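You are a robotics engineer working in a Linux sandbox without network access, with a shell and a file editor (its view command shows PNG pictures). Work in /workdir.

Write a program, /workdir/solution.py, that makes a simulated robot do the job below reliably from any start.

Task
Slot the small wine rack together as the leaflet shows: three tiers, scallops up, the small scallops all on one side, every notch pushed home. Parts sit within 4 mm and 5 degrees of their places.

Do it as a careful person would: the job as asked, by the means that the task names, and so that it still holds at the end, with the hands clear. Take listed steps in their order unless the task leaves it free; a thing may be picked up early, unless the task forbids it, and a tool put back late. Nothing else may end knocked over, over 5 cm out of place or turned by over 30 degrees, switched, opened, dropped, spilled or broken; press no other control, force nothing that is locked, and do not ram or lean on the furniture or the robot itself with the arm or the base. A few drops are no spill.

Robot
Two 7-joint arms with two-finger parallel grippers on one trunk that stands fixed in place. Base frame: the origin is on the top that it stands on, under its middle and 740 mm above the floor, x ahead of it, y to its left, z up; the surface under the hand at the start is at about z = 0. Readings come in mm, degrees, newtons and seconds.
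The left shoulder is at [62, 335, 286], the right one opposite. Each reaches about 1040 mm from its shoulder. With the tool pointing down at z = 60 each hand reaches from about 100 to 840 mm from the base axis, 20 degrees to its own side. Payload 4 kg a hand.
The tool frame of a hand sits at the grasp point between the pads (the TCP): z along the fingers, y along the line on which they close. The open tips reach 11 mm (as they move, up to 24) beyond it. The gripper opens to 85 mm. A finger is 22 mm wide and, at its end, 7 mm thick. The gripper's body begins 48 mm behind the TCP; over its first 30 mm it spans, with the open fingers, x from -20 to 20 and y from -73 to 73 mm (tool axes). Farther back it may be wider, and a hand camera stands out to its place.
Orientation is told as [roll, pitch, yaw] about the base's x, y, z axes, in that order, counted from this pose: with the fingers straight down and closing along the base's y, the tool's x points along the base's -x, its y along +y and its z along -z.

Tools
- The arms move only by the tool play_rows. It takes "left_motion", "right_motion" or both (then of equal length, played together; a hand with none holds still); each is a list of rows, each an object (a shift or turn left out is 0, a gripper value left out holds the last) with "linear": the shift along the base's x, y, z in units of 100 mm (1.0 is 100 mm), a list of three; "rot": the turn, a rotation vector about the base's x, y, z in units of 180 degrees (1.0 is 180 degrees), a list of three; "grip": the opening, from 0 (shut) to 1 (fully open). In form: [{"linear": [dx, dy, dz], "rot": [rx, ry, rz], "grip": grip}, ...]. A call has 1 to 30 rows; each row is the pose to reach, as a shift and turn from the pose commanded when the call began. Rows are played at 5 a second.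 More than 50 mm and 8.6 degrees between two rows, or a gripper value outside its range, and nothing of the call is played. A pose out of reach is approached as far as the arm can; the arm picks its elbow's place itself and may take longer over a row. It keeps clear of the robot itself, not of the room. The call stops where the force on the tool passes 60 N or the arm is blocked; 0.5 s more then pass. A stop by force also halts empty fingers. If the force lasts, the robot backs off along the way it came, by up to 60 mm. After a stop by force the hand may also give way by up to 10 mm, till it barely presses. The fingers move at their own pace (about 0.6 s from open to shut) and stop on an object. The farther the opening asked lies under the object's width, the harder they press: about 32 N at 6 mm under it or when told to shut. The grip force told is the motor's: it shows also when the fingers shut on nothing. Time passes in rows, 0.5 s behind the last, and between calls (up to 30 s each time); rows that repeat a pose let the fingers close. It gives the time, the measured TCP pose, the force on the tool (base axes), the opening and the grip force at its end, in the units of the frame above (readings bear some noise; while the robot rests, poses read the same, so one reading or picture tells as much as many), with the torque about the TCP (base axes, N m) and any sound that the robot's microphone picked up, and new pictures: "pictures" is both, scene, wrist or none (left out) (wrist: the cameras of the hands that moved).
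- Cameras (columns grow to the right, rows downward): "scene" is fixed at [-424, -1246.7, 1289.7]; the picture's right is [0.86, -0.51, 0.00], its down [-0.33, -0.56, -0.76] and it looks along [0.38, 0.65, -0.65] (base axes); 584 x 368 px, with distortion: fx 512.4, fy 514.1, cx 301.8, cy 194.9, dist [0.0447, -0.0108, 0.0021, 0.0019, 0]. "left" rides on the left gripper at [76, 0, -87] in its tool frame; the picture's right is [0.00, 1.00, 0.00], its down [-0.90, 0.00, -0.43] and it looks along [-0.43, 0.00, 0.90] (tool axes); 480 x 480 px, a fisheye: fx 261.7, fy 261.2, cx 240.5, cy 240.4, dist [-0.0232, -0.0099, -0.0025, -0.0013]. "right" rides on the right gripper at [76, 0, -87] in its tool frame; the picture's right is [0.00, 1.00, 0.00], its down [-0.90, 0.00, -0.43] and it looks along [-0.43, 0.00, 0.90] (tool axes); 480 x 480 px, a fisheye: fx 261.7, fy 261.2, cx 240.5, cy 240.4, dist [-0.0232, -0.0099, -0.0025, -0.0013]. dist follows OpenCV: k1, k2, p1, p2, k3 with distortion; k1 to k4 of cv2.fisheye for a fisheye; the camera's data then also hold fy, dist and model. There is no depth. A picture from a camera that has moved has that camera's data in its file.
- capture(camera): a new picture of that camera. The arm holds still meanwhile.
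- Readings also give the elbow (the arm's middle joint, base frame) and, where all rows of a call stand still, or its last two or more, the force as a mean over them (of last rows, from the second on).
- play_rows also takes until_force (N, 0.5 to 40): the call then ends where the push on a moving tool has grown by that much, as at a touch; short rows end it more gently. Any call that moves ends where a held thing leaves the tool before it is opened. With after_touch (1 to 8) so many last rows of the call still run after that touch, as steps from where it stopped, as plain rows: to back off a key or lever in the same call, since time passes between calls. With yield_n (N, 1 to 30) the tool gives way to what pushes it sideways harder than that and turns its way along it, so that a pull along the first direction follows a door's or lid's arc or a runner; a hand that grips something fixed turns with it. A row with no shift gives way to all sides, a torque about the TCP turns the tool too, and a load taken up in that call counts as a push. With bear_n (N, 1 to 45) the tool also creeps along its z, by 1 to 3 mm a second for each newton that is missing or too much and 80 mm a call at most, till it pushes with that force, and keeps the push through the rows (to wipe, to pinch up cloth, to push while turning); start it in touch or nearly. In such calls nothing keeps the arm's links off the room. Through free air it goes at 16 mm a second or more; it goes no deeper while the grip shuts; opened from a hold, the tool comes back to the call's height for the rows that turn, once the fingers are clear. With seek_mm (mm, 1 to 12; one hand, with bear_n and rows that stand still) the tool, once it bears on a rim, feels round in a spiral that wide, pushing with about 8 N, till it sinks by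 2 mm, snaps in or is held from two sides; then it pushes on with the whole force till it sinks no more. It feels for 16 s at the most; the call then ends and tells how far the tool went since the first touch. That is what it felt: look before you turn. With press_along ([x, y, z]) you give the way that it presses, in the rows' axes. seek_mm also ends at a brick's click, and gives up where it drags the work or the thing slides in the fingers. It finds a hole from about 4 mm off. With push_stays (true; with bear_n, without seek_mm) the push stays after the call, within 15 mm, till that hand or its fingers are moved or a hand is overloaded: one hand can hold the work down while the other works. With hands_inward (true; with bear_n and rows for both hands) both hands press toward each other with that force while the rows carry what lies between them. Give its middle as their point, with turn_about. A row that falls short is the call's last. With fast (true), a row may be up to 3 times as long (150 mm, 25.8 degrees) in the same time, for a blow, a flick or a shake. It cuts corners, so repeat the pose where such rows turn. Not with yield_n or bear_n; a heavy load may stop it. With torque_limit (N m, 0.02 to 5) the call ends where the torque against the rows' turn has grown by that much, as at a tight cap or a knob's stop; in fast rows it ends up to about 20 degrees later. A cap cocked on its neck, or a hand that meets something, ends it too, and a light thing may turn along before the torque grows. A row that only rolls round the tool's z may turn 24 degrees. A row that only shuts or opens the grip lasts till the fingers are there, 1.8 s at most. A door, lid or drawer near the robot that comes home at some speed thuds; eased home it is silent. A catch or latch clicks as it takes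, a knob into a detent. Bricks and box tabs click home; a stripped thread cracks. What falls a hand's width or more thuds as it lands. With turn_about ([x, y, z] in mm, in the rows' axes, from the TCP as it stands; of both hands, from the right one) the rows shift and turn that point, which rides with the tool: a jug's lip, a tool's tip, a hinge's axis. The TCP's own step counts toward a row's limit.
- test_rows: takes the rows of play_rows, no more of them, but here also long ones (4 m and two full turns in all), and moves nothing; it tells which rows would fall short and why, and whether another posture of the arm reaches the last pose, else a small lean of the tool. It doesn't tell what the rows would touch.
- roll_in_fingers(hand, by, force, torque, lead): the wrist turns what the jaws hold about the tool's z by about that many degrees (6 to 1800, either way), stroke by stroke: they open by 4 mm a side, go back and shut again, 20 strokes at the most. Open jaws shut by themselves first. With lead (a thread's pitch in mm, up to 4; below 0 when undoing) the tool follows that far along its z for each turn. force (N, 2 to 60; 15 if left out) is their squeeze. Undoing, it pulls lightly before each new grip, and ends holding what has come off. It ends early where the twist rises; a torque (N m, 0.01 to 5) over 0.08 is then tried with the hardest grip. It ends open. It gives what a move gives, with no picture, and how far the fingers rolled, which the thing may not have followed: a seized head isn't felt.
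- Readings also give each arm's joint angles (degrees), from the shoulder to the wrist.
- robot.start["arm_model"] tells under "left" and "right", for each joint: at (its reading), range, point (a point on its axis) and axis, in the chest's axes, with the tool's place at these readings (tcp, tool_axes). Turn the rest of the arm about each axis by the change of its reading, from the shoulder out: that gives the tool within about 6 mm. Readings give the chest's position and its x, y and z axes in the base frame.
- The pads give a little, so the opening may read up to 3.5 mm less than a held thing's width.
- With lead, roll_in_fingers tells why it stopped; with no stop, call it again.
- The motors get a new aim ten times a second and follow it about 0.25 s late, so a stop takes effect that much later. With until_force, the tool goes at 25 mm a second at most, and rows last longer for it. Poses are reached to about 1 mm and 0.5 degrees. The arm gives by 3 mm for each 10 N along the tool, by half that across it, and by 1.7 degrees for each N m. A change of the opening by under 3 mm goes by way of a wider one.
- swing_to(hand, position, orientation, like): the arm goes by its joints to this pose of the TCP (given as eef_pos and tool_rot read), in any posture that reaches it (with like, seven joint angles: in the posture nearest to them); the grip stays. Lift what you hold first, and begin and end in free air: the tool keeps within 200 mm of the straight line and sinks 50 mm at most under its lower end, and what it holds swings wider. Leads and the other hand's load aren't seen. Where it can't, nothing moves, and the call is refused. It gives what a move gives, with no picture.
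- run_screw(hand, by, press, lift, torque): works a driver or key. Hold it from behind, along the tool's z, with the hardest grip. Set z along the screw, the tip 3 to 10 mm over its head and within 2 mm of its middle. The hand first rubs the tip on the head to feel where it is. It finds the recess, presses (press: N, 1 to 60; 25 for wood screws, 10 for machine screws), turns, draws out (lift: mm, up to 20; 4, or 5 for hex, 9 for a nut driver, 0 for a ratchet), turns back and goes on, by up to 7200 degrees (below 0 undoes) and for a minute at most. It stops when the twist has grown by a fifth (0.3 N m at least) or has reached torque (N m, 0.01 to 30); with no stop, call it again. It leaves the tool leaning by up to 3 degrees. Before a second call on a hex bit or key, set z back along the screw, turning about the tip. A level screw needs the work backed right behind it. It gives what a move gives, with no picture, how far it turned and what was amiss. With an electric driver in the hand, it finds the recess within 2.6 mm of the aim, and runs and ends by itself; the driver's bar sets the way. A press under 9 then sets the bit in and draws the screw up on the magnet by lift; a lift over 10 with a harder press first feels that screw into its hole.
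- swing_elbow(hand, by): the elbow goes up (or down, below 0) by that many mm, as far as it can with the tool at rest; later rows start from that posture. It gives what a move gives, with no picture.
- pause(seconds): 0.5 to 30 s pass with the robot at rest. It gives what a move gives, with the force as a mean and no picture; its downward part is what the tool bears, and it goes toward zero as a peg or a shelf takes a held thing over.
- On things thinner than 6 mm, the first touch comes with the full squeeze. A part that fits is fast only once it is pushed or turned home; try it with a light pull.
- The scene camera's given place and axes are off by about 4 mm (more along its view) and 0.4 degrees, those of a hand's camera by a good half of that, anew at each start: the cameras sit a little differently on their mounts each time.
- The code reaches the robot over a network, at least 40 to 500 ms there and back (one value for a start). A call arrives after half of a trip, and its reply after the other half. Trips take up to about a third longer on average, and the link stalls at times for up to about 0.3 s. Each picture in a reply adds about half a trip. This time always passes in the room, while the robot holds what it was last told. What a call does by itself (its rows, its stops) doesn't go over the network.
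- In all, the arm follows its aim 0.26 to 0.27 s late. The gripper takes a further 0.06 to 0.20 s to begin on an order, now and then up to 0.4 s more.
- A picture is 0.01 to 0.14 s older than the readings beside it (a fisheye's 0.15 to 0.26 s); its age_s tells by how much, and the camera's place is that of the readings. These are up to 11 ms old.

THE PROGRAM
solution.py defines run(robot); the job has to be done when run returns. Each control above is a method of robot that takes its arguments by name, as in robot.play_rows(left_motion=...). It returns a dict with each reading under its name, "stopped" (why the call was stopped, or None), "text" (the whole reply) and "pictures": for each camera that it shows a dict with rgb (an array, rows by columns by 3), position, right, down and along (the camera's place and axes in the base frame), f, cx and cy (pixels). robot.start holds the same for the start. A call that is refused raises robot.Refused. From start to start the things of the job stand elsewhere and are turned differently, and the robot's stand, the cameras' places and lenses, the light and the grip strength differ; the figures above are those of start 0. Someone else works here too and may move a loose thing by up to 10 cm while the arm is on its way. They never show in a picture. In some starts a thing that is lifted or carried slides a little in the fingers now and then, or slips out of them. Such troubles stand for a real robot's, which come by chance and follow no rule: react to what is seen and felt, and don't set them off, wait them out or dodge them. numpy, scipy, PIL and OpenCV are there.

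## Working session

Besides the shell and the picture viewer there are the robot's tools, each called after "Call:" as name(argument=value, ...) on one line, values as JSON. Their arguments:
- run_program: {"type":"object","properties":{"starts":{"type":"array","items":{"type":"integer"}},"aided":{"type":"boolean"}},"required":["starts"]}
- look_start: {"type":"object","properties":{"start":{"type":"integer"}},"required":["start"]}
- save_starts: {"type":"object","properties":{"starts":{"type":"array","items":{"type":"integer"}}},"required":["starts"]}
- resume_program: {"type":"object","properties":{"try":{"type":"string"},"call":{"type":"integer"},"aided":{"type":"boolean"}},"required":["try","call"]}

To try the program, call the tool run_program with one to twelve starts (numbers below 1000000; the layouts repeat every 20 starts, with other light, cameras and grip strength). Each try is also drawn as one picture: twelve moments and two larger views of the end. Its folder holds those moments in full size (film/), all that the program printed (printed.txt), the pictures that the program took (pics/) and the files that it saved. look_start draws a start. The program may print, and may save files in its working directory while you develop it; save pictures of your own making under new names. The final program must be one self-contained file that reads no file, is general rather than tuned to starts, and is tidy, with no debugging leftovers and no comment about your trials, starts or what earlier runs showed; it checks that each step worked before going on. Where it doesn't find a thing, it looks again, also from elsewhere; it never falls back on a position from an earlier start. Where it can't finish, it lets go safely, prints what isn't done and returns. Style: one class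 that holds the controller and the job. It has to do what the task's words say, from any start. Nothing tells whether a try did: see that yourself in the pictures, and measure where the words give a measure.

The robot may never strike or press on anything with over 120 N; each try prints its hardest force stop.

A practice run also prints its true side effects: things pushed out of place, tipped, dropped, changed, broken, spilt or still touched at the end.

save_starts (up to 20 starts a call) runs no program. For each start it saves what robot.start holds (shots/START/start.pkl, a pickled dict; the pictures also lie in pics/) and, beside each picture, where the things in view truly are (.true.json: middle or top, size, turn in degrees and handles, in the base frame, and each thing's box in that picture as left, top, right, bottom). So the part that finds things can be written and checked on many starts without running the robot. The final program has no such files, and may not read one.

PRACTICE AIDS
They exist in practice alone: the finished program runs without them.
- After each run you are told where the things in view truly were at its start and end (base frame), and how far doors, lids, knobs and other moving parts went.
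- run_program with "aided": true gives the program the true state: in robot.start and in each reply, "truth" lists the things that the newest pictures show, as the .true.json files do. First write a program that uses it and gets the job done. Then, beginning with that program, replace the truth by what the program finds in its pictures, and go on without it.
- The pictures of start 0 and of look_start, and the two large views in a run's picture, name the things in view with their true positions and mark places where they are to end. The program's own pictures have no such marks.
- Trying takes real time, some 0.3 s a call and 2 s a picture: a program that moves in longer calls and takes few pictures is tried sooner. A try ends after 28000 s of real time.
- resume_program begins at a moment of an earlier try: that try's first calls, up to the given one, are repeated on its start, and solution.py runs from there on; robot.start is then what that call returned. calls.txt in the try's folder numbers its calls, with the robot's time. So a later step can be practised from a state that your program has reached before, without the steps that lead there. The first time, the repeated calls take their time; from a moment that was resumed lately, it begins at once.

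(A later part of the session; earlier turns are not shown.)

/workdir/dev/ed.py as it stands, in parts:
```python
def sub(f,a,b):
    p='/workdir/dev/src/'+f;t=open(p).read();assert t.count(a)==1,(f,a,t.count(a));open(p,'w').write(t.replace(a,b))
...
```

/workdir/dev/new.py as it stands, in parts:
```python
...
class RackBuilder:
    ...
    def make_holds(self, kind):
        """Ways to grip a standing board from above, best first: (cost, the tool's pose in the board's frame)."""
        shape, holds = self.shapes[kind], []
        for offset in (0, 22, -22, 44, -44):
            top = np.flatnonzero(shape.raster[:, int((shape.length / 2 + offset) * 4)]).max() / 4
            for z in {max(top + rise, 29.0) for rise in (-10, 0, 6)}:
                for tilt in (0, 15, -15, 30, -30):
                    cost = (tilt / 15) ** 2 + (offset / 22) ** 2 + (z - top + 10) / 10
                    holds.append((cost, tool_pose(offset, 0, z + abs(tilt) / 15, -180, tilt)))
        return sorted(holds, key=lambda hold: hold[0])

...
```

```bash
cd /workdir/dev; python - <<'E'
from ed import *
sub('40_plan.py','for tilt in (0, 15, -15, 30, -30):','for tilt in (0, 15, -15, 25, -30):')
E
python build.py; cp ../solution.py new.py; sed -n 1,80p plansim.py; (SEEDS='range(8)' timeout 575 bash both.sh plansim.py) 2>&1 | cut -c1-200 | tail -50
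```

```text
1798 lines
"""Planner only: at a random move the carried board lands flat somewhere along its way; does the plan get to the end?"""
from off import *
import off,sys,time,pickle,copy
off.debug=lambda *a:None
from kin import Fake
np.set_printoptions(precision=0,suppress=True,linewidth=200,legacy='1.25')
def setup(n):
    J=Job(Fake(n));J.table_left=float(open(rundir(n)+'/printed.txt').read().split()[0])
    J.parts=[J.new_part(p.kind,p.pose) for p in true_parts(n)]
    t=[t for t in cam.truth(n) if t['name']=='leaflet'][0];J.leaflet=upright(*t['centre'][:2],t['yaw']+90)@frame(origin=(-96.5,0,0))
    return J
def do(J,m):
    m.part.pose=m.target;m.part.slot=m.slot
    if m.slot: m.slot.part=m.part
    elif fallen(m.target) and abs(m.target[2,2])>.1: m.part.pose=J.laid(m.part.kind,upright(*m.target[:2,3],yaw_of(m.target)))
def drop(J,m,rng):
    for k in range(200):
        f=rng.random()**2;pose=upright(*((1-f)*m.source[:2,3]+f*m.target[:2,3]+rng.normal(size=2)*(20+k/2)),yaw_of(m.source)+f*wrap(yaw_of(m.target)-yaw_of(m.source),180)+rng.normal()*15+180*rng.integers(2))
        pose=J.laid(m.part.kind,pose) if rng.random()<.85 else pose@J.flip(m.part.kind)
        cols=[J.part_column(p.kind,p.pose) for p in J.parts if p is not m.part]+J.fixtures()
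        pts=apply(pose,J.shapes[m.part.kind].hull)
        if J.gaps(pts,np.array(cols))[0].min()>1 and pts[:,0].min()>0 and pts[:,1].min()>J.table_left-1200: m.part.pose=pose;return
def simulate(n,seed,say=False):
    rng=np.random.default_rng(seed*100+n);J=setup(n);J.choose_site();when=rng.integers(12);log=[];t0=time.time();what=''
    try:
        for k in range(MOST_MOVES):
            if not J.open_slots(BOARDS): break
            m=J.next_move()
            if say: print(k,m.part.kind,m.hand,m.source[:3,3],'->',m.target[:3,3],round(yaw_of(m.target)),m.target[2,:3],'slot' if m.slot else 'PARK',round(m.cost,1))
            if k==when:
                drop(J,m,rng);what=f'{k} {m.part.kind} {m.part.pose[:3,3]} {yaw_of(m.part.pose):.0f} {m.part.pose[2,:3]}';log.append('D')
                if say: print('DROP',what)
                if not any(s.part for s in J.slots): J.choose_site()
                continue
            log.append('.' if m.slot else 'p' if standing(m.source) else 'R' if standing(m.target) else 'b');do(J,m)
        res='ok' if not J.open_slots(BOARDS) else 'LOOP'
    except RuntimeError as e: res='FAIL '+str(e)
    print(n,seed,res,''.join(log),what,'%.0fs'%(time.time()-t0),flush=True)
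    return J
if __name__=='__main__':
    import os
    for n in sys.argv[1:]:
        if ':' in n: simulate(*map(int,n.split(':')),say=True)
        else:
            for seed in eval(os.environ.get('SEEDS','range(3)')): simulate(int(n),seed)
13 6 ok p...DbR......... 4 neck [ 515. -298.    9.] 87 [0. 1. 0.] 5s
13 7 ok p....DbR........ 5 side [ 262. -189.    9.] -177 [0. 1. 0.] 5s
14 0 ok .DbR........... 1 bottle [342. 185.   9.] -172 [0. 1. 0.] 5s
14 1 ok .DbR........... 1 bottle [341. 229.   9.] -153 [0. 1. 0.] 5s
14 2 ok DR.p........... 0 foot [291.  34.   9.] 151 [0. 1. 0.] 5s
14 3 ok .p...DR........ 5 side [362. -90.   9.] -179 [0. 1. 0.] 4s
14 4 ok .p.........DbR.. 11 neck [273. 474.  44.] -159 [-0.  0. -1.] 10s
14 5 ok .p........DR... 10 side [ 310. -337.    9.] -155 [0. 1. 0.] 5s
14 6 ok .p......DbR..... 8 bottle [510. 551.   9.] 45 [0. 1. 0.] 6s
14 7 ok .p.........DbR.. 11 neck [246. 578.   9.] -179 [0. 1. 0.] 6s
15 0 ok ...........DbR. 11 bottle [290. 289.   9.] -146 [0. 1. 0.] 5s
15 1 ok .......DbR..... 7 bottle [358. 305.   9.] 24 [0. 1. 0.] 3s
15 2 ok ..........DbbR.. 10 neck [226. 292.  44.] 132 [-0.  0. -1.] 7s
15 3 ok .......DbR..... 7 bottle [379. 211.   9.] -161 [0. 1. 0.] 3s
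15 4 ok ....DbR........ 4 side [ 313. -277.    9.] 171 [0. 1. 0.] 2s
15 5 ok .DbR........... 1 foot [ 331. -180.    9.] 174 [0. 1. 0.] 3s
15 6 ok ..........DbR.. 10 neck [276. 308.   9.] 162 [0. 1. 0.] 5s
15 7 ok ....DbR........ 4 side [ 301. -182.  102.] -8 [-0.  0. -1.] 3s
16 0 ok .p....DbR....p... 6 side [304.  -9.   9.] -127 [0. 1. 0.] 4s
16 1 ok .pDpbR........... 2 foot [255. 189.   9.] -72 [0. 1. 0.] 4s
16 2 ok .p.........DbbR.. 11 bottle [352. 404.  44.] 9 [-0.  0. -1.] 9s
16 3 ok DbR.p........... 0 foot [244. 285.   9.] -173 [0. 1. 0.] 4s
16 4 ok .p.....DbR...... 7 neck [318. 454.   9.] -4 [0. 1. 0.] 3s
16 5 ok .pDpbR........... 2 foot [256. 208.   9.] -56 [0. 1. 0.] 4s
16 6 ok .p..DbR......... 4 neck [279. 345.   9.] 178 [0. 1. 0.] 3s
16 7 ok .p..DR......... 4 neck [257. 418.   9.] 6 [0. 1. 0.] 2s
17 0 ok p.p.....DbR...... 8 neck [307. 289.   9.] 173 [0. 1. 0.] 5s
17 1 ok pDbR.p........... 1 foot [353.  90.   9.] -168 [0. 1. 0.] 5s
17 2 ok p.p.....DbbR...... 8 neck [293. 222.  44.] 21 [-0.  0. -1.] 6s
17 3 ok p.DR........... 2 side [ 282. -460.    9.] -18 [0. 1. 0.] 2s
17 4 ok p.DR........... 2 side [ 294. -464.    9.] -11 [0. 1. 0.] 2s
17 5 ok p.p....DR....... 7 side [ 381. -343.    9.] -170 [0. 1. 0.] 3s
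17 6 ok p.p....DR....... 7 side [ 351. -259.    9.] 5 [0. 1. 0.] 3s
17 7 ok DbR.p........... 0 neck [347. -15.   9.] 21 [0. 1. 0.] 4s
18 0 ok ..........DbR.p. 10 neck [278. 110.   9.] -17 [0. 1. 0.] 5s
18 1 ok ....DbR.......p. 4 side [ 331. -427.    9.] -171 [0. 1. 0.] 3s
18 2 ok .......DbR....p. 7 bottle [381. 139.   9.] -144 [0. 1. 0.] 4s
18 3 ok .DbbR..........p. 1 foot [256. -28.   9.] 15 [0. 1. 0.] 5s
18 4 ok ......DbR.....p. 6 neck [299. 126.   9.] -177 [0. 1. 0.] 3s
18 5 ok ...DbbR........p. 3 bottle [220.  46.  44.] -171 [-0.  0. -1.] 3s
18 6 ok ..D.bbR........p. 2 neck [224.  43.   9.] 4 [0. 1. 0.] 3s
18 7 ok ........DbR...p. 8 side [ 257. -505.  102.] -3 [-0.  0. -1.] 3s
19 0 ok .......DbR..... 7 bottle [243. 273.   9.] 9 [0. 1. 0.] 2s
19 1 ok .....DpbR....... 5 side [ 438. -171.    9.] -28 [0. 1. 0.] 3s
19 2 ok .DppbR........... 1 foot [338. 236.   9.] 173 [0. 1. 0.] 4s
19 3 ok ..........DbbR.. 10 neck [375. 356.  44.] -11 [-0.  0. -1.] 6s
19 4 ok .........DR... 9 side [ 371. -293.    9.] 6 [0. 1. 0.] 2s
19 5 ok ........DbR.... 8 side [ 334. -292.  102.] 167 [-0.  0. -1.] 3s
19 6 ok ....DbR........ 4 side [267. -41.   9.] -8 [0. 1. 0.] 2s
19 7 ok ......DbR...... 6 neck [299. 313.   9.] 171 [0. 1. 0.] 2s
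```

```bash
cd /workdir/dev; cat /tmp/a.txt /tmp/b.txt | awk '{print $3}' | sort | uniq -c; cat /tmp/a.txt /tmp/b.txt | grep -v " ok "
```

```text
    160 ok
```

Call:
run_program(starts=[113,114,115,116,117,118,119,120,121,122,123,124])

```text
start 113: the program ran to its end; ended at 517 s after 232 calls; force stops 0; side effects: none; picture: runs/032_start113/film.png
truly, at the start (base frame, mm): low foot middle [338.0, 191.0, 17.0], turned -8.0 degrees; low foot middle [371.0, -75.0, 17.0], turned 18.0 degrees; neck rail middle [193.0, 93.0, 22.0], turned -170.0 degrees; bottle rail middle [318.0, 343.0, 22.0], turned -180.0 degrees; tall side middle [219.0, -155.0, 51.0], turned 6.0 degrees; tall side middle [340.0, -211.0, 51.0], turned -3.0 degrees; neck rail middle [355.0, 627.0, 22.0], turned 24.0 degrees; bottle rail middle [316.0, 429.0, 22.0], turned -3.0 degrees; tall side middle [324.0, -264.0, 51.0], turned -7.0 degrees; tall side middle [366.0, -352.0, 51.0], turned -16.0 degrees; neck rail middle [240.0, 479.0, 22.0], turned 2.0 degrees; bottle rail middle [332.0, 527.0, 22.0], turned -2.0 degrees; leaflet middle [605.0, 131.0, 133.0], turned -88.0 degrees
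truly, at the end (base frame, mm): low foot middle [200.0, 60.0, 17.0], turned -90.0 degrees; low foot middle [424.0, 58.0, 17.0], turned 90.0 degrees; neck rail middle [312.0, 137.0, 34.0], turned 179.0 degrees; bottle rail middle [312.0, -19.0, 34.0], turned 179.0 degrees; tall side middle [424.0, 58.0, 85.0], turned 90.0 degrees; tall side middle [200.0, 61.0, 85.0], turned -90.0 degrees; neck rail middle [312.0, 138.0, 238.0], turned -1.0 degrees; bottle rail middle [312.0, -19.0, 136.0], turned -1.0 degrees; tall side middle [200.0, 61.0, 187.0], turned 90.0 degrees; tall side middle [424.0, 58.0, 187.0], turned 90.0 degrees; neck rail middle [312.0, 137.0, 136.0], turned -1.0 degrees; bottle rail middle [312.0, -18.0, 238.0], turned -1.0 degrees; hanging loop middle [360.0, -620.0, 27.0], turned -90.0 degrees; brass crown middle [380.0, -700.0, 12.0], turned -90.0 degrees; candle sleeve middle [288.0, -687.0, 29.0], turned -90.0 degrees; candle sleeve middle [222.0, -654.0, 29.0], turned -90.0 degrees
The rack is complete.

start 114: the program ran to its end; ended at 483 s after 219 calls; force stops 0; side effects: none; picture: runs/032_start114/film.png
truly, at the start (base frame, mm): low foot middle [341.0, 125.0, 17.0], turned -180.0 degrees; low foot middle [294.0, 42.0, 17.0], turned 172.0 degrees; neck rail middle [277.0, 349.0, 22.0], turned -155.0 degrees; bottle rail middle [345.0, 224.0, 22.0], turned 8.0 degrees; tall side middle [354.0, -51.0, 51.0], turned 7.0 degrees; tall side middle [354.0, -112.0, 51.0], turned -6.0 degrees; neck rail middle [222.0, 461.0, 22.0], turned 6.0 degrees; bottle rail middle [304.0, 529.0, 22.0], turned -180.0 degrees; tall side middle [319.0, -171.0, 51.0], turned -6.0 degrees; tall side middle [287.0, -243.0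, 51.0], turned 8.0 degrees; neck rail middle [234.0, 586.0, 22.0], turned 5.0 degrees; bottle rail middle [230.0, 706.0, 22.0], turned -30.0 degrees; leaflet middle [619.0, 200.0, 133.0], turned -90.0 degrees
truly, at the end (base frame, mm): low foot middle [419.0, 170.0, 17.0], turned 105.0 degrees; low foot middle [203.0, 111.0, 17.0], turned 106.0 degrees; neck rail middle [290.0, 216.0, 34.0], turned -165.0 degrees; bottle rail middle [333.0, 65.0, 136.0], turned 15.0 degrees; tall side middle [420.0, 169.0, 85.0], turned -74.0 degrees; tall side middle [204.0, 111.0, 85.0], turned -74.0 degrees; neck rail middle [291.0, 215.0, 136.0], turned 15.0 degrees; bottle rail middle [332.0, 65.0, 34.0], turned -165.0 degrees; tall side middle [420.0, 169.0, 187.0], turned -74.0 degrees; tall side middle [204.0, 111.0, 187.0], turned -74.0 degrees; neck rail middle [291.0, 215.0, 238.0], turned 15.0 degrees; bottle rail middle [334.0, 65.0, 238.0], turned 15.0 degrees; hanging loop middle [360.0, -520.0, 27.0], turned -90.0 degrees; brass crown middle [380.0, -600.0, 12.0], turned -90.0 degrees; candle sleeve middle [288.0, -587.0, 29.0], turned -90.0 degrees; brass column middle [380.0, -690.0, 41.0], turned -90.0 degrees
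The rack is complete.

start 115: the program ran to its end; ended at 504 s after 210 calls; force stops 0; side effects: none; picture: runs/032_start115/film.png
truly, at the start (base frame, mm): low foot middle [220.0, 43.0, 17.0], turned -103.0 degrees; low foot middle [358.0, -139.0, 17.0], turned 153.0 degrees; neck rail middle [270.0, 185.0, 22.0], turned 0.0 degrees; bottle rail middle [361.0, 499.0, 22.0], turned -176.0 degrees; tall side middle [333.0, -249.0, 51.0], turned -11.0 degrees; tall side middle [256.0, -324.0, 51.0], turned 3.0 degrees; neck rail middle [273.0, 259.0, 22.0], turned 162.0 degrees; bottle rail middle [270.0, 335.0, 22.0], turned 0.0 degrees; tall side middle [303.0, -383.0, 51.0], turned 3.0 degrees; tall side middle [256.0, -443.0, 51.0], turned -5.0 degrees; neck rail middle [280.0, 385.0, 22.0], turned -4.0 degrees; bottle rail middle [245.0, 443.0, 22.0], turned 4.0 degrees; leaflet middle [569.0, 0.0, 133.0], turned -90.0 degrees
truly, at the end (base frame, mm): low foot middle [312.0, 101.0, 17.0], turned 180.0 degrees; low foot middle [312.0, -123.0, 17.0], turned -180.0 degrees; neck rail middle [235.0, -11.0, 34.0], turned -90.0 degrees; bottle rail middle [391.0, -11.0, 136.0], turned 90.0 degrees; tall side middle [313.0, 101.0, 85.0], turned 0.0 degrees; tall side middle [313.0, 101.0, 187.0], turned 0.0 degrees; neck rail middle [235.0, -11.0, 136.0], turned -90.0 degrees; bottle rail middle [391.0, -11.0, 34.0], turned -90.0 degrees; tall side middle [313.0, -123.0, 85.0], turned 0.0 degrees; tall side middle [313.0, -123.0, 187.0], turned 0.0 degrees; neck rail middle [235.0, -10.0, 238.0], turned -90.0 degrees; bottle rail middle [391.0, -12.0, 238.0], turned -90.0 degrees; hanging loop middle [310.0, -720.0, 27.0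], turned -90.0 degrees; brass crown middle [330.0, -800.0, 12.0], turned -90.0 degrees
The rack is complete.

start 116: the program ran to its end; ended at 4182 s after 1645 calls; force stops 2, the hardest at 60 N; side effects: chand column was pushed out of place; picture: runs/032_start116/film.png
truly, at the start (base frame, mm): low foot middle [281.0, 304.0, 17.0], turned -12.0 degrees; low foot middle [259.0, 142.0, 17.0], turned 176.0 degrees; neck rail middle [255.0, 392.0, 22.0], turned -1.0 degrees; bottle rail middle [320.0, 435.0, 22.0], turned 0.0 degrees; tall side middle [201.0, 75.0, 51.0], turned 5.0 degrees; tall side middle [181.0, -112.0, 51.0], turned -2.0 degrees; neck rail middle [315.0, 480.0, 22.0], turned -5.0 degrees; bottle rail middle [340.0, 579.0, 22.0], turned -5.0 degrees; tall side middle [251.0, -53.0, 51.0], turned 11.0 degrees; tall side middle [308.0, -192.0, 51.0], turned 17.0 degrees; neck rail middle [334.0, 717.0, 22.0], turned 8.0 degrees; bottle rail middle [336.0, 638.0, 22.0], turned 1.0 degrees; leaflet middle [585.0, 225.0, 133.0], turned -93.0 degrees
truly, at the end (base frame, mm): low foot middle [500.0, -566.0, 17.0], turned 135.0 degrees; low foot middle [432.0, 221.0, 17.0], turned -90.0 degrees; neck rail middle [255.0, 392.0, 22.0], turned -1.0 degrees; bottle rail middle [320.0, 435.0, 22.0], turned 0.0 degrees; tall side middle [260.0, 34.0, 51.0], turned 0.0 degrees; tall side middle [181.0, -112.0, 51.0], turned -2.0 degrees; neck rail middle [315.0, 480.0, 22.0], turned -5.0 degrees; bottle rail middle [340.0, 579.0, 22.0], turned -5.0 degrees; tall side middle [251.0, -53.0, 51.0], turned 11.0 degrees; tall side middle [308.0, -192.0, 51.0], turned 17.0 degrees; neck rail middle [334.0, 717.0, 22.0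], turned 8.0 degrees; bottle rail middle [336.0, 638.0, 22.0], turned 1.0 degrees; leaflet middle [585.0, 225.0, 133.0], turned -93.0 degrees; hanging loop middle [360.0, -520.0, 27.0], turned -90.0 degrees; brass crown middle [380.0, -600.0, 12.0], turned -90.0 degrees; candle sleeve middle [288.0, -587.0, 29.0], turned -90.0 degrees
Stopped: too many moves went wrong
Not in place: foot board of layer 1, neck board of layer 2, bottle board of layer 2, side board of layer 3, side board of layer 3, neck board of layer 4, bottle board of layer 4, side board of layer 5, side board of layer 5, neck board of layer 6, bottle board of layer 6

start 117: the program ran to its end; ended at 613 s after 286 calls; force stops 0; side effects: none; picture: runs/032_start117/film.png
truly, at the start (base frame, mm): low foot middle [381.0, 78.0, 17.0], turned -166.0 degrees; low foot middle [315.0, -163.0, 17.0], turned 2.0 degrees; neck rail middle [333.0, -9.0, 22.0], turned 11.0 degrees; bottle rail middle [222.0, 182.0, 22.0], turned -5.0 degrees; tall side middle [306.0, -237.0, 51.0], turned 0.0 degrees; tall side middle [281.0, -285.0, 51.0], turned -4.0 degrees; neck rail middle [372.0, 321.0, 22.0], turned 9.0 degrees; bottle rail middle [238.0, 502.0, 22.0], turned 9.0 degrees; tall side middle [369.0, -334.0, 51.0], turned 3.0 degrees; tall side middle [224.0, -420.0, 51.0], turned -13.0 degrees; neck rail middle [330.0, 387.0, 22.0], turned -5.0 degrees; bottle rail middle [264.0, 438.0, 22.0], turned 0.0 degrees; leaflet middle [619.0, 0.0, 133.0], turned -90.0 degrees
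truly, at the end (base frame, mm): low foot middle [196.0, 1.0, 17.0], turned -90.0 degrees; low foot middle [420.0, 0.0, 17.0], turned 90.0 degrees; neck rail middle [308.0, 79.0, 238.0], turned 0.0 degrees; bottle rail middle [308.0, -78.0, 34.0], turned 0.0 degrees; tall side middle [196.0, 0.0, 187.0], turned 90.0 degrees; tall side middle [420.0, 0.0, 85.0], turned 90.0 degrees; neck rail middle [307.0, 78.0, 34.0], turned 0.0 degrees; bottle rail middle [309.0, -78.0, 238.0], turned 0.0 degrees; tall side middle [196.0, 1.0, 85.0], turned 90.0 degrees; tall side middle [420.0, 1.0, 187.0], turned -90.0 degrees; neck rail middle [307.0, 78.0, 136.0], turned 0.0 degrees; bottle rail middle [308.0, -78.0, 136.0], turned 0.0 degrees; hanging loop middle [360.0, -720.0, 27.0], turned -90.0 degrees; brass crown middle [380.0, -800.0, 12.0], turned -90.0 degrees; candle sleeve middle [288.0, -787.0, 29.0], turned -90.0 degrees; candle sleeve middle [222.0, -754.0, 29.0], turned -90.0 degrees
The rack is complete.

start 118: the program ran to its end; ended at 694 s after 313 calls; force stops 0; side effects: none; picture: runs/032_start118/film.png
truly, at the start (base frame, mm): low foot middle [377.0, -188.0, 17.0], turned -100.0 degrees; low foot middle [146.0, -128.0, 17.0], turned -127.0 degrees; neck rail middle [217.0, 8.0, 22.0], turned 8.0 degrees; bottle rail middle [217.0, 98.0, 22.0], turned 1.0 degrees; tall side middle [345.0, -385.0, 51.0], turned -8.0 degrees; tall side middle [234.0, -472.0, 51.0], turned 0.0 degrees; neck rail middle [324.0, 155.0, 22.0], turned -5.0 degrees; bottle rail middle [336.0, 331.0, 22.0], turned 180.0 degrees; tall side middle [270.0, -514.0, 51.0], turned 0.0 degrees; tall side middle [219.0, -582.0, 51.0], turned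 14.0 degrees; neck rail middle [286.0, 399.0, 22.0], turned 178.0 degrees; bottle rail middle [99.0, 217.0, 22.0], turned -2.0 degrees; leaflet middle [548.0, -120.0, 133.0], turned -92.0 degrees
truly, at the end (base frame, mm): low foot middle [312.0, -273.0, 17.0], turned 180.0 degrees; low foot middle [313.0, -48.0, 17.0], turned 180.0 degrees; neck rail middle [235.0, -160.0, 34.0], turned 90.0 degrees; bottle rail middle [391.0, -160.0, 34.0], turned 90.0 degrees; tall side middle [314.0, -48.0, 85.0], turned 0.0 degrees; tall side middle [312.0, -272.0, 187.0], turned 0.0 degrees; neck rail middle [235.0, -161.0, 136.0], turned -90.0 degrees; bottle rail middle [391.0, -160.0, 136.0], turned 90.0 degrees; tall side middle [314.0, -48.0, 187.0], turned 0.0 degrees; tall side middle [312.0, -272.0, 85.0], turned 0.0 degrees; neck rail middle [235.0, -161.0, 238.0], turned 90.0 degrees; bottle rail middle [391.0, -160.0, 238.0], turned 90.0 degrees
The rack is complete.

start 119: the program ran to its end; ended at 938 s after 376 calls; force stops 0; side effects: none; picture: runs/032_start119/film.png
truly, at the start (base frame, mm): low foot middle [315.0, 200.0, 17.0], turned 4.0 degrees; low foot middle [350.0, 30.0, 17.0], turned -143.0 degrees; neck rail middle [318.0, 318.0, 22.0], turned 173.0 degrees; bottle rail middle [207.0, 593.0, 22.0], turned 6.0 degrees; tall side middle [295.0, -111.0, 51.0], turned -6.0 degrees; tall side middle [422.0, -198.0, 51.0], turned -12.0 degrees; neck rail middle [290.0, 380.0, 22.0], turned -3.0 degrees; bottle rail middle [280.0, 439.0, 22.0], turned -2.0 degrees; tall side middle [331.0, -279.0, 51.0], turned -6.0 degrees; tall side middle [350.0, -352.0, 51.0], turned 9.0 degrees; neck rail middle [426.0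, 492.0, 22.0], turned -4.0 degrees; bottle rail middle [348.0, 543.0, 22.0], turned 0.0 degrees; leaflet middle [564.0, 61.0, 133.0], turned -92.0 degrees
truly, at the end (base frame, mm): low foot middle [412.0, 100.0, 17.0], turned 90.0 degrees; low foot middle [187.0, 102.0, 17.0], turned -90.0 degrees; neck rail middle [300.0, 179.0, 34.0], turned 180.0 degrees; bottle rail middle [299.0, 23.0, 238.0], turned 0.0 degrees; tall side middle [412.0, 100.0, 85.0], turned -90.0 degrees; tall side middle [188.0, 101.0, 85.0], turned -90.0 degrees; neck rail middle [301.0, 178.0, 136.0], turned 0.0 degrees; bottle rail middle [299.0, 23.0, 34.0], turned 0.0 degrees; tall side middle [412.0, 100.0, 187.0], turned -91.0 degrees; tall side middle [188.0, 101.0, 187.0], turned 90.0 degrees; neck rail middle [301.0, 178.0, 238.0], turned 0.0 degrees; bottle rail middle [299.0, 22.0, 136.0], turned 0.0 degrees; hanging loop middle [360.0, -620.0, 27.0], turned -90.0 degrees; brass crown middle [380.0, -700.0, 12.0], turned -90.0 degrees; candle sleeve middle [288.0, -687.0, 29.0], turned -90.0 degrees; candle sleeve middle [222.0, -654.0, 29.0], turned -90.0 degrees
The rack is complete.

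start 120: the program ran to its end; ended at 522 s after 227 calls; force stops 0; side effects: none; picture: runs/032_start120/film.png
truly, at the start (base frame, mm): low foot middle [270.0, 131.0, 17.0], turned -26.0 degrees; low foot middle [162.0, -197.0, 17.0], turned 14.0 degrees; neck rail middle [234.0, -40.0, 22.0], turned 29.0 degrees; bottle rail middle [383.0, 451.0, 22.0], turned 10.0 degrees; tall side middle [368.0, -307.0, 51.0], turned -1.0 degrees; tall side middle [342.0, -346.0, 51.0], turned 1.0 degrees; neck rail middle [265.0, 225.0, 22.0], turned 175.0 degrees; bottle rail middle [260.0, 273.0, 22.0], turned 0.0 degrees; tall side middle [325.0, -417.0, 51.0], turned -12.0 degrees; tall side middle [236.0, -515.0, 51.0], turned -1.0 degrees; neck rail middle [382.0, 326.0, 22.0], turned -2.0 degrees; bottle rail middle [372.0, 373.0, 22.0], turned 4.0 degrees; leaflet middle [527.0, 19.0, 133.0], turned -87.0 degrees
truly, at the end (base frame, mm): low foot middle [305.0, 64.0, 17.0], turned 0.0 degrees; low foot middle [303.0, -160.0, 17.0], turned 0.0 degrees; neck rail middle [226.0, -48.0, 34.0], turned 90.0 degrees; bottle rail middle [383.0, -48.0, 238.0], turned -91.0 degrees; tall side middle [304.0, -160.0, 187.0], turned 0.0 degrees; tall side middle [306.0, 64.0, 187.0], turned 0.0 degrees; neck rail middle [226.0, -48.0, 136.0], turned -91.0 degrees; bottle rail middle [382.0, -49.0, 34.0], turned -90.0 degrees; tall side middle [305.0, 64.0, 85.0], turned 0.0 degrees; tall side middle [303.0, -160.0, 85.0], turned 0.0 degrees; neck rail middle [227.0, -47.0, 238.0], turned -91.0 degrees; bottle rail middle [382.0, -49.0, 136.0], turned -91.0 degrees; hanging loop middle [310.0, -770.0, 27.0], turned -90.0 degrees
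The rack is complete.

start 121: the program ran to its end; ended at 570 s after 238 calls; force stops 0; side effects: none; picture: runs/032_start121/film.png
truly, at the start (base frame, mm): low foot middle [358.0, 195.0, 17.0], turned -7.0 degrees; low foot middle [330.0, 29.0, 17.0], turned 30.0 degrees; neck rail middle [329.0, 274.0, 22.0], turned -11.0 degrees; bottle rail middle [320.0, 335.0, 22.0], turned 0.0 degrees; tall side middle [275.0, -163.0, 51.0], turned 1.0 degrees; tall side middle [302.0, -215.0, 51.0], turned 4.0 degrees; neck rail middle [248.0, 387.0, 22.0], turned -4.0 degrees; bottle rail middle [303.0, 432.0, 22.0], turned 0.0 degrees; tall side middle [353.0, -265.0, 51.0], turned -3.0 degrees; tall side middle [407.0, -372.0, 51.0], turned -2.0 degrees; neck rail middle [390.0, 490.0, 22.0], turned 6.0 degrees; bottle rail middle [380.0, 604.0, 22.0], turned -176.0 degrees; leaflet middle [589.0, 162.0, 133.0], turned -87.0 degrees
truly, at the end (base frame, mm): low foot middle [421.0, 59.0, 17.0], turned -90.0 degrees; low foot middle [197.0, 58.0, 17.0], turned 90.0 degrees; neck rail middle [309.0, 137.0, 34.0], turned 0.0 degrees; bottle rail middle [309.0, -19.0, 34.0], turned 0.0 degrees; tall side middle [421.0, 60.0, 85.0], turned 90.0 degrees; tall side middle [197.0, 59.0, 85.0], turned 90.0 degrees; neck rail middle [309.0, 137.0, 136.0], turned 0.0 degrees; bottle rail middle [310.0, -19.0, 136.0], turned 0.0 degrees; tall side middle [198.0, 58.0, 187.0], turned 90.0 degrees; tall side middle [422.0, 60.0, 187.0], turned 90.0 degrees; neck rail middle [309.0, 137.0, 238.0], turned 0.0 degrees; bottle rail middle [310.0, -20.0, 238.0], turned -180.0 degrees; hanging loop middle [360.0, -620.0, 27.0], turned -90.0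 degrees; brass crown middle [380.0, -700.0, 12.0], turned -90.0 degrees; candle sleeve middle [288.0, -687.0, 29.0], turned -90.0 degrees; candle sleeve middle [222.0, -654.0, 29.0], turned -90.0 degrees
The rack is complete.

start 122: the program ran to its end; ended at 449 s after 228 calls; force stops 0; side effects: none; picture: runs/032_start122/film.png
truly, at the start (base frame, mm): low foot middle [280.0, -20.0, 17.0], turned 140.0 degrees; low foot middle [284.0, -167.0, 17.0], turned -19.0 degrees; neck rail middle [239.0, 122.0, 22.0], turned -8.0 degrees; bottle rail middle [352.0, 183.0, 22.0], turned 0.0 degrees; tall side middle [343.0, -283.0, 51.0], turned 13.0 degrees; tall side middle [292.0, -364.0, 51.0], turned -4.0 degrees; neck rail middle [315.0, 241.0, 22.0], turned 1.0 degrees; bottle rail middle [326.0, 282.0, 22.0], turned 0.0 degrees; tall side middle [258.0, -417.0, 51.0], turned -3.0 degrees; tall side middle [382.0, -498.0, 51.0], turned -10.0 degrees; neck rail middle [321.0, 340.0, 22.0], turned 9.0 degrees; bottle rail middle [424.0, 415.0, 22.0], turned 0.0 degrees; leaflet middle [580.0, -111.0, 133.0], turned -95.0 degrees
truly, at the end (base frame, mm): low foot middle [423.0, -61.0, 17.0], turned 89.0 degrees; low foot middle [199.0, -58.0, 17.0], turned -91.0 degrees; neck rail middle [312.0, 18.0, 34.0], turned -1.0 degrees; bottle rail middle [310.0, -138.0, 34.0], turned -1.0 degrees; tall side middle [198.0, -58.0, 85.0], turned 89.0 degrees; tall side middle [423.0, -61.0, 85.0], turned 89.0 degrees; neck rail middle [312.0, 19.0, 238.0], turned -1.0 degrees; bottle rail middle [310.0, -137.0, 238.0], turned -1.0 degrees; tall side middle [423.0, -61.0, 187.0], turned -91.0 degrees; tall side middle [199.0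, -58.0, 187.0], turned 89.0 degrees; neck rail middle [312.0, 19.0, 136.0], turned -1.0 degrees; bottle rail middle [310.0, -137.0, 136.0], turned -1.0 degrees; hanging loop middle [360.0, -770.0, 27.0], turned -90.0 degrees
The rack is complete.

start 123: the program ran to its end; ended at 670 s after 280 calls; force stops 0; side effects: none; picture: runs/032_start123/film.png
truly, at the start (base frame, mm): low foot middle [306.0, 240.0, 17.0], turned -165.0 degrees; low foot middle [281.0, 56.0, 17.0], turned 18.0 degrees; neck rail middle [357.0, 611.0, 22.0], turned -5.0 degrees; bottle rail middle [320.0, 335.0, 22.0], turned 0.0 degrees; tall side middle [227.0, -113.0, 51.0], turned 2.0 degrees; tall side middle [376.0, -172.0, 51.0], turned -5.0 degrees; neck rail middle [298.0, 383.0, 22.0], turned 5.0 degrees; bottle rail middle [330.0, 434.0, 22.0], turned 2.0 degrees; tall side middle [304.0, -261.0, 51.0], turned -1.0 degrees; tall side middle [430.0, -358.0, 51.0], turned -15.0 degrees; neck rail middle [336.0, 485.0, 22.0], turned -5.0 degrees; bottle rail middle [378.0, 549.0, 22.0], turned 4.0 degrees; leaflet middle [619.0, 100.0, 133.0], turned -90.0 degrees
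truly, at the end (base frame, mm): low foot middle [197.0, 81.0, 17.0], turned -90.0 degrees; low foot middle [421.0, 81.0, 17.0], turned 90.0 degrees; neck rail middle [310.0, 159.0, 136.0], turned 0.0 degrees; bottle rail middle [309.0, 3.0, 34.0], turned 0.0 degrees; tall side middle [422.0, 80.0, 85.0], turned 90.0 degrees; tall side middle [198.0, 82.0, 85.0], turned -90.0 degrees; neck rail middle [310.0, 159.0, 34.0], turned 0.0 degrees; bottle rail middle [310.0, 3.0, 136.0], turned 0.0 degrees; tall side middle [422.0, 80.0, 187.0], turned -90.0 degrees; tall side middle [198.0, 82.0, 187.0], turned 90.0 degrees; neck rail middle [310.0, 160.0, 238.0], turned 180.0 degrees; bottle rail middle [310.0, 3.0, 238.0], turned 0.0 degrees; hanging loop middle [360.0, -620.0, 27.0], turned -90.0 degrees; brass crown middle [380.0, -700.0, 12.0], turned -90.0 degrees; candle sleeve middle [288.0, -687.0, 29.0], turned -90.0 degrees; candle sleeve middle [222.0, -654.0, 29.0], turned -90.0 degrees
The rack is complete.

start 124: the program ran to its end; ended at 486 s after 216 calls; force stops 0; side effects: none; picture: runs/032_start124/film.png
truly, at the start (base frame, mm): low foot middle [346.0, 60.0, 17.0], turned 177.0 degrees; low foot middle [350.0, -9.0, 17.0], turned 7.0 degrees; neck rail middle [320.0, 285.0, 22.0], turned 0.0 degrees; bottle rail middle [318.0, 330.0, 22.0], turned -2.0 degrees; tall side middle [262.0, -106.0, 51.0], turned -12.0 degrees; tall side middle [231.0, -190.0, 51.0], turned 17.0 degrees; neck rail middle [291.0, 407.0, 22.0], turned -2.0 degrees; bottle rail middle [289.0, 165.0, 22.0], turned 177.0 degrees; tall side middle [334.0, -268.0, 51.0], turned -4.0 degrees; tall side middle [245.0, -358.0, 51.0], turned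 2.0 degrees; neck rail middle [360.0, 501.0, 22.0], turned -172.0 degrees; bottle rail middle [292.0, 619.0, 22.0], turned -10.0 degrees; leaflet middle [589.0, 24.0, 133.0], turned -84.0 degrees
truly, at the end (base frame, mm): low foot middle [198.0, 99.0, 17.0], turned 90.0 degrees; low foot middle [423.0, 100.0, 17.0], turned 90.0 degrees; neck rail middle [311.0, 178.0, 34.0], turned 0.0 degrees; bottle rail middle [311.0, 22.0, 34.0], turned 0.0 degrees; tall side middle [423.0, 100.0, 85.0], turned -90.0 degrees; tall side middle [199.0, 99.0, 85.0], turned 90.0 degrees; neck rail middle [311.0, 178.0, 136.0], turned 0.0 degrees; bottle rail middle [311.0, 22.0, 136.0], turned 0.0 degrees; tall side middle [200.0, 100.0, 187.0], turned 90.0 degrees; tall side middle [424.0, 100.0, 187.0], turned -90.0 degrees; neck rail middle [311.0, 178.0, 238.0], turned 180.0 degrees; bottle rail middle [311.0, 22.0, 238.0], turned 0.0 degrees; hanging loop middle [360.0, -620.0, 27.0], turned -90.0 degrees; brass crown middle [380.0, -700.0, 12.0], turned -90.0 degrees; candle sleeve middle [288.0, -687.0, 29.0], turned -90.0 degrees; candle sleeve middle [222.0, -654.0, 29.0], turned -90.0 degrees
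The rack is complete.
```

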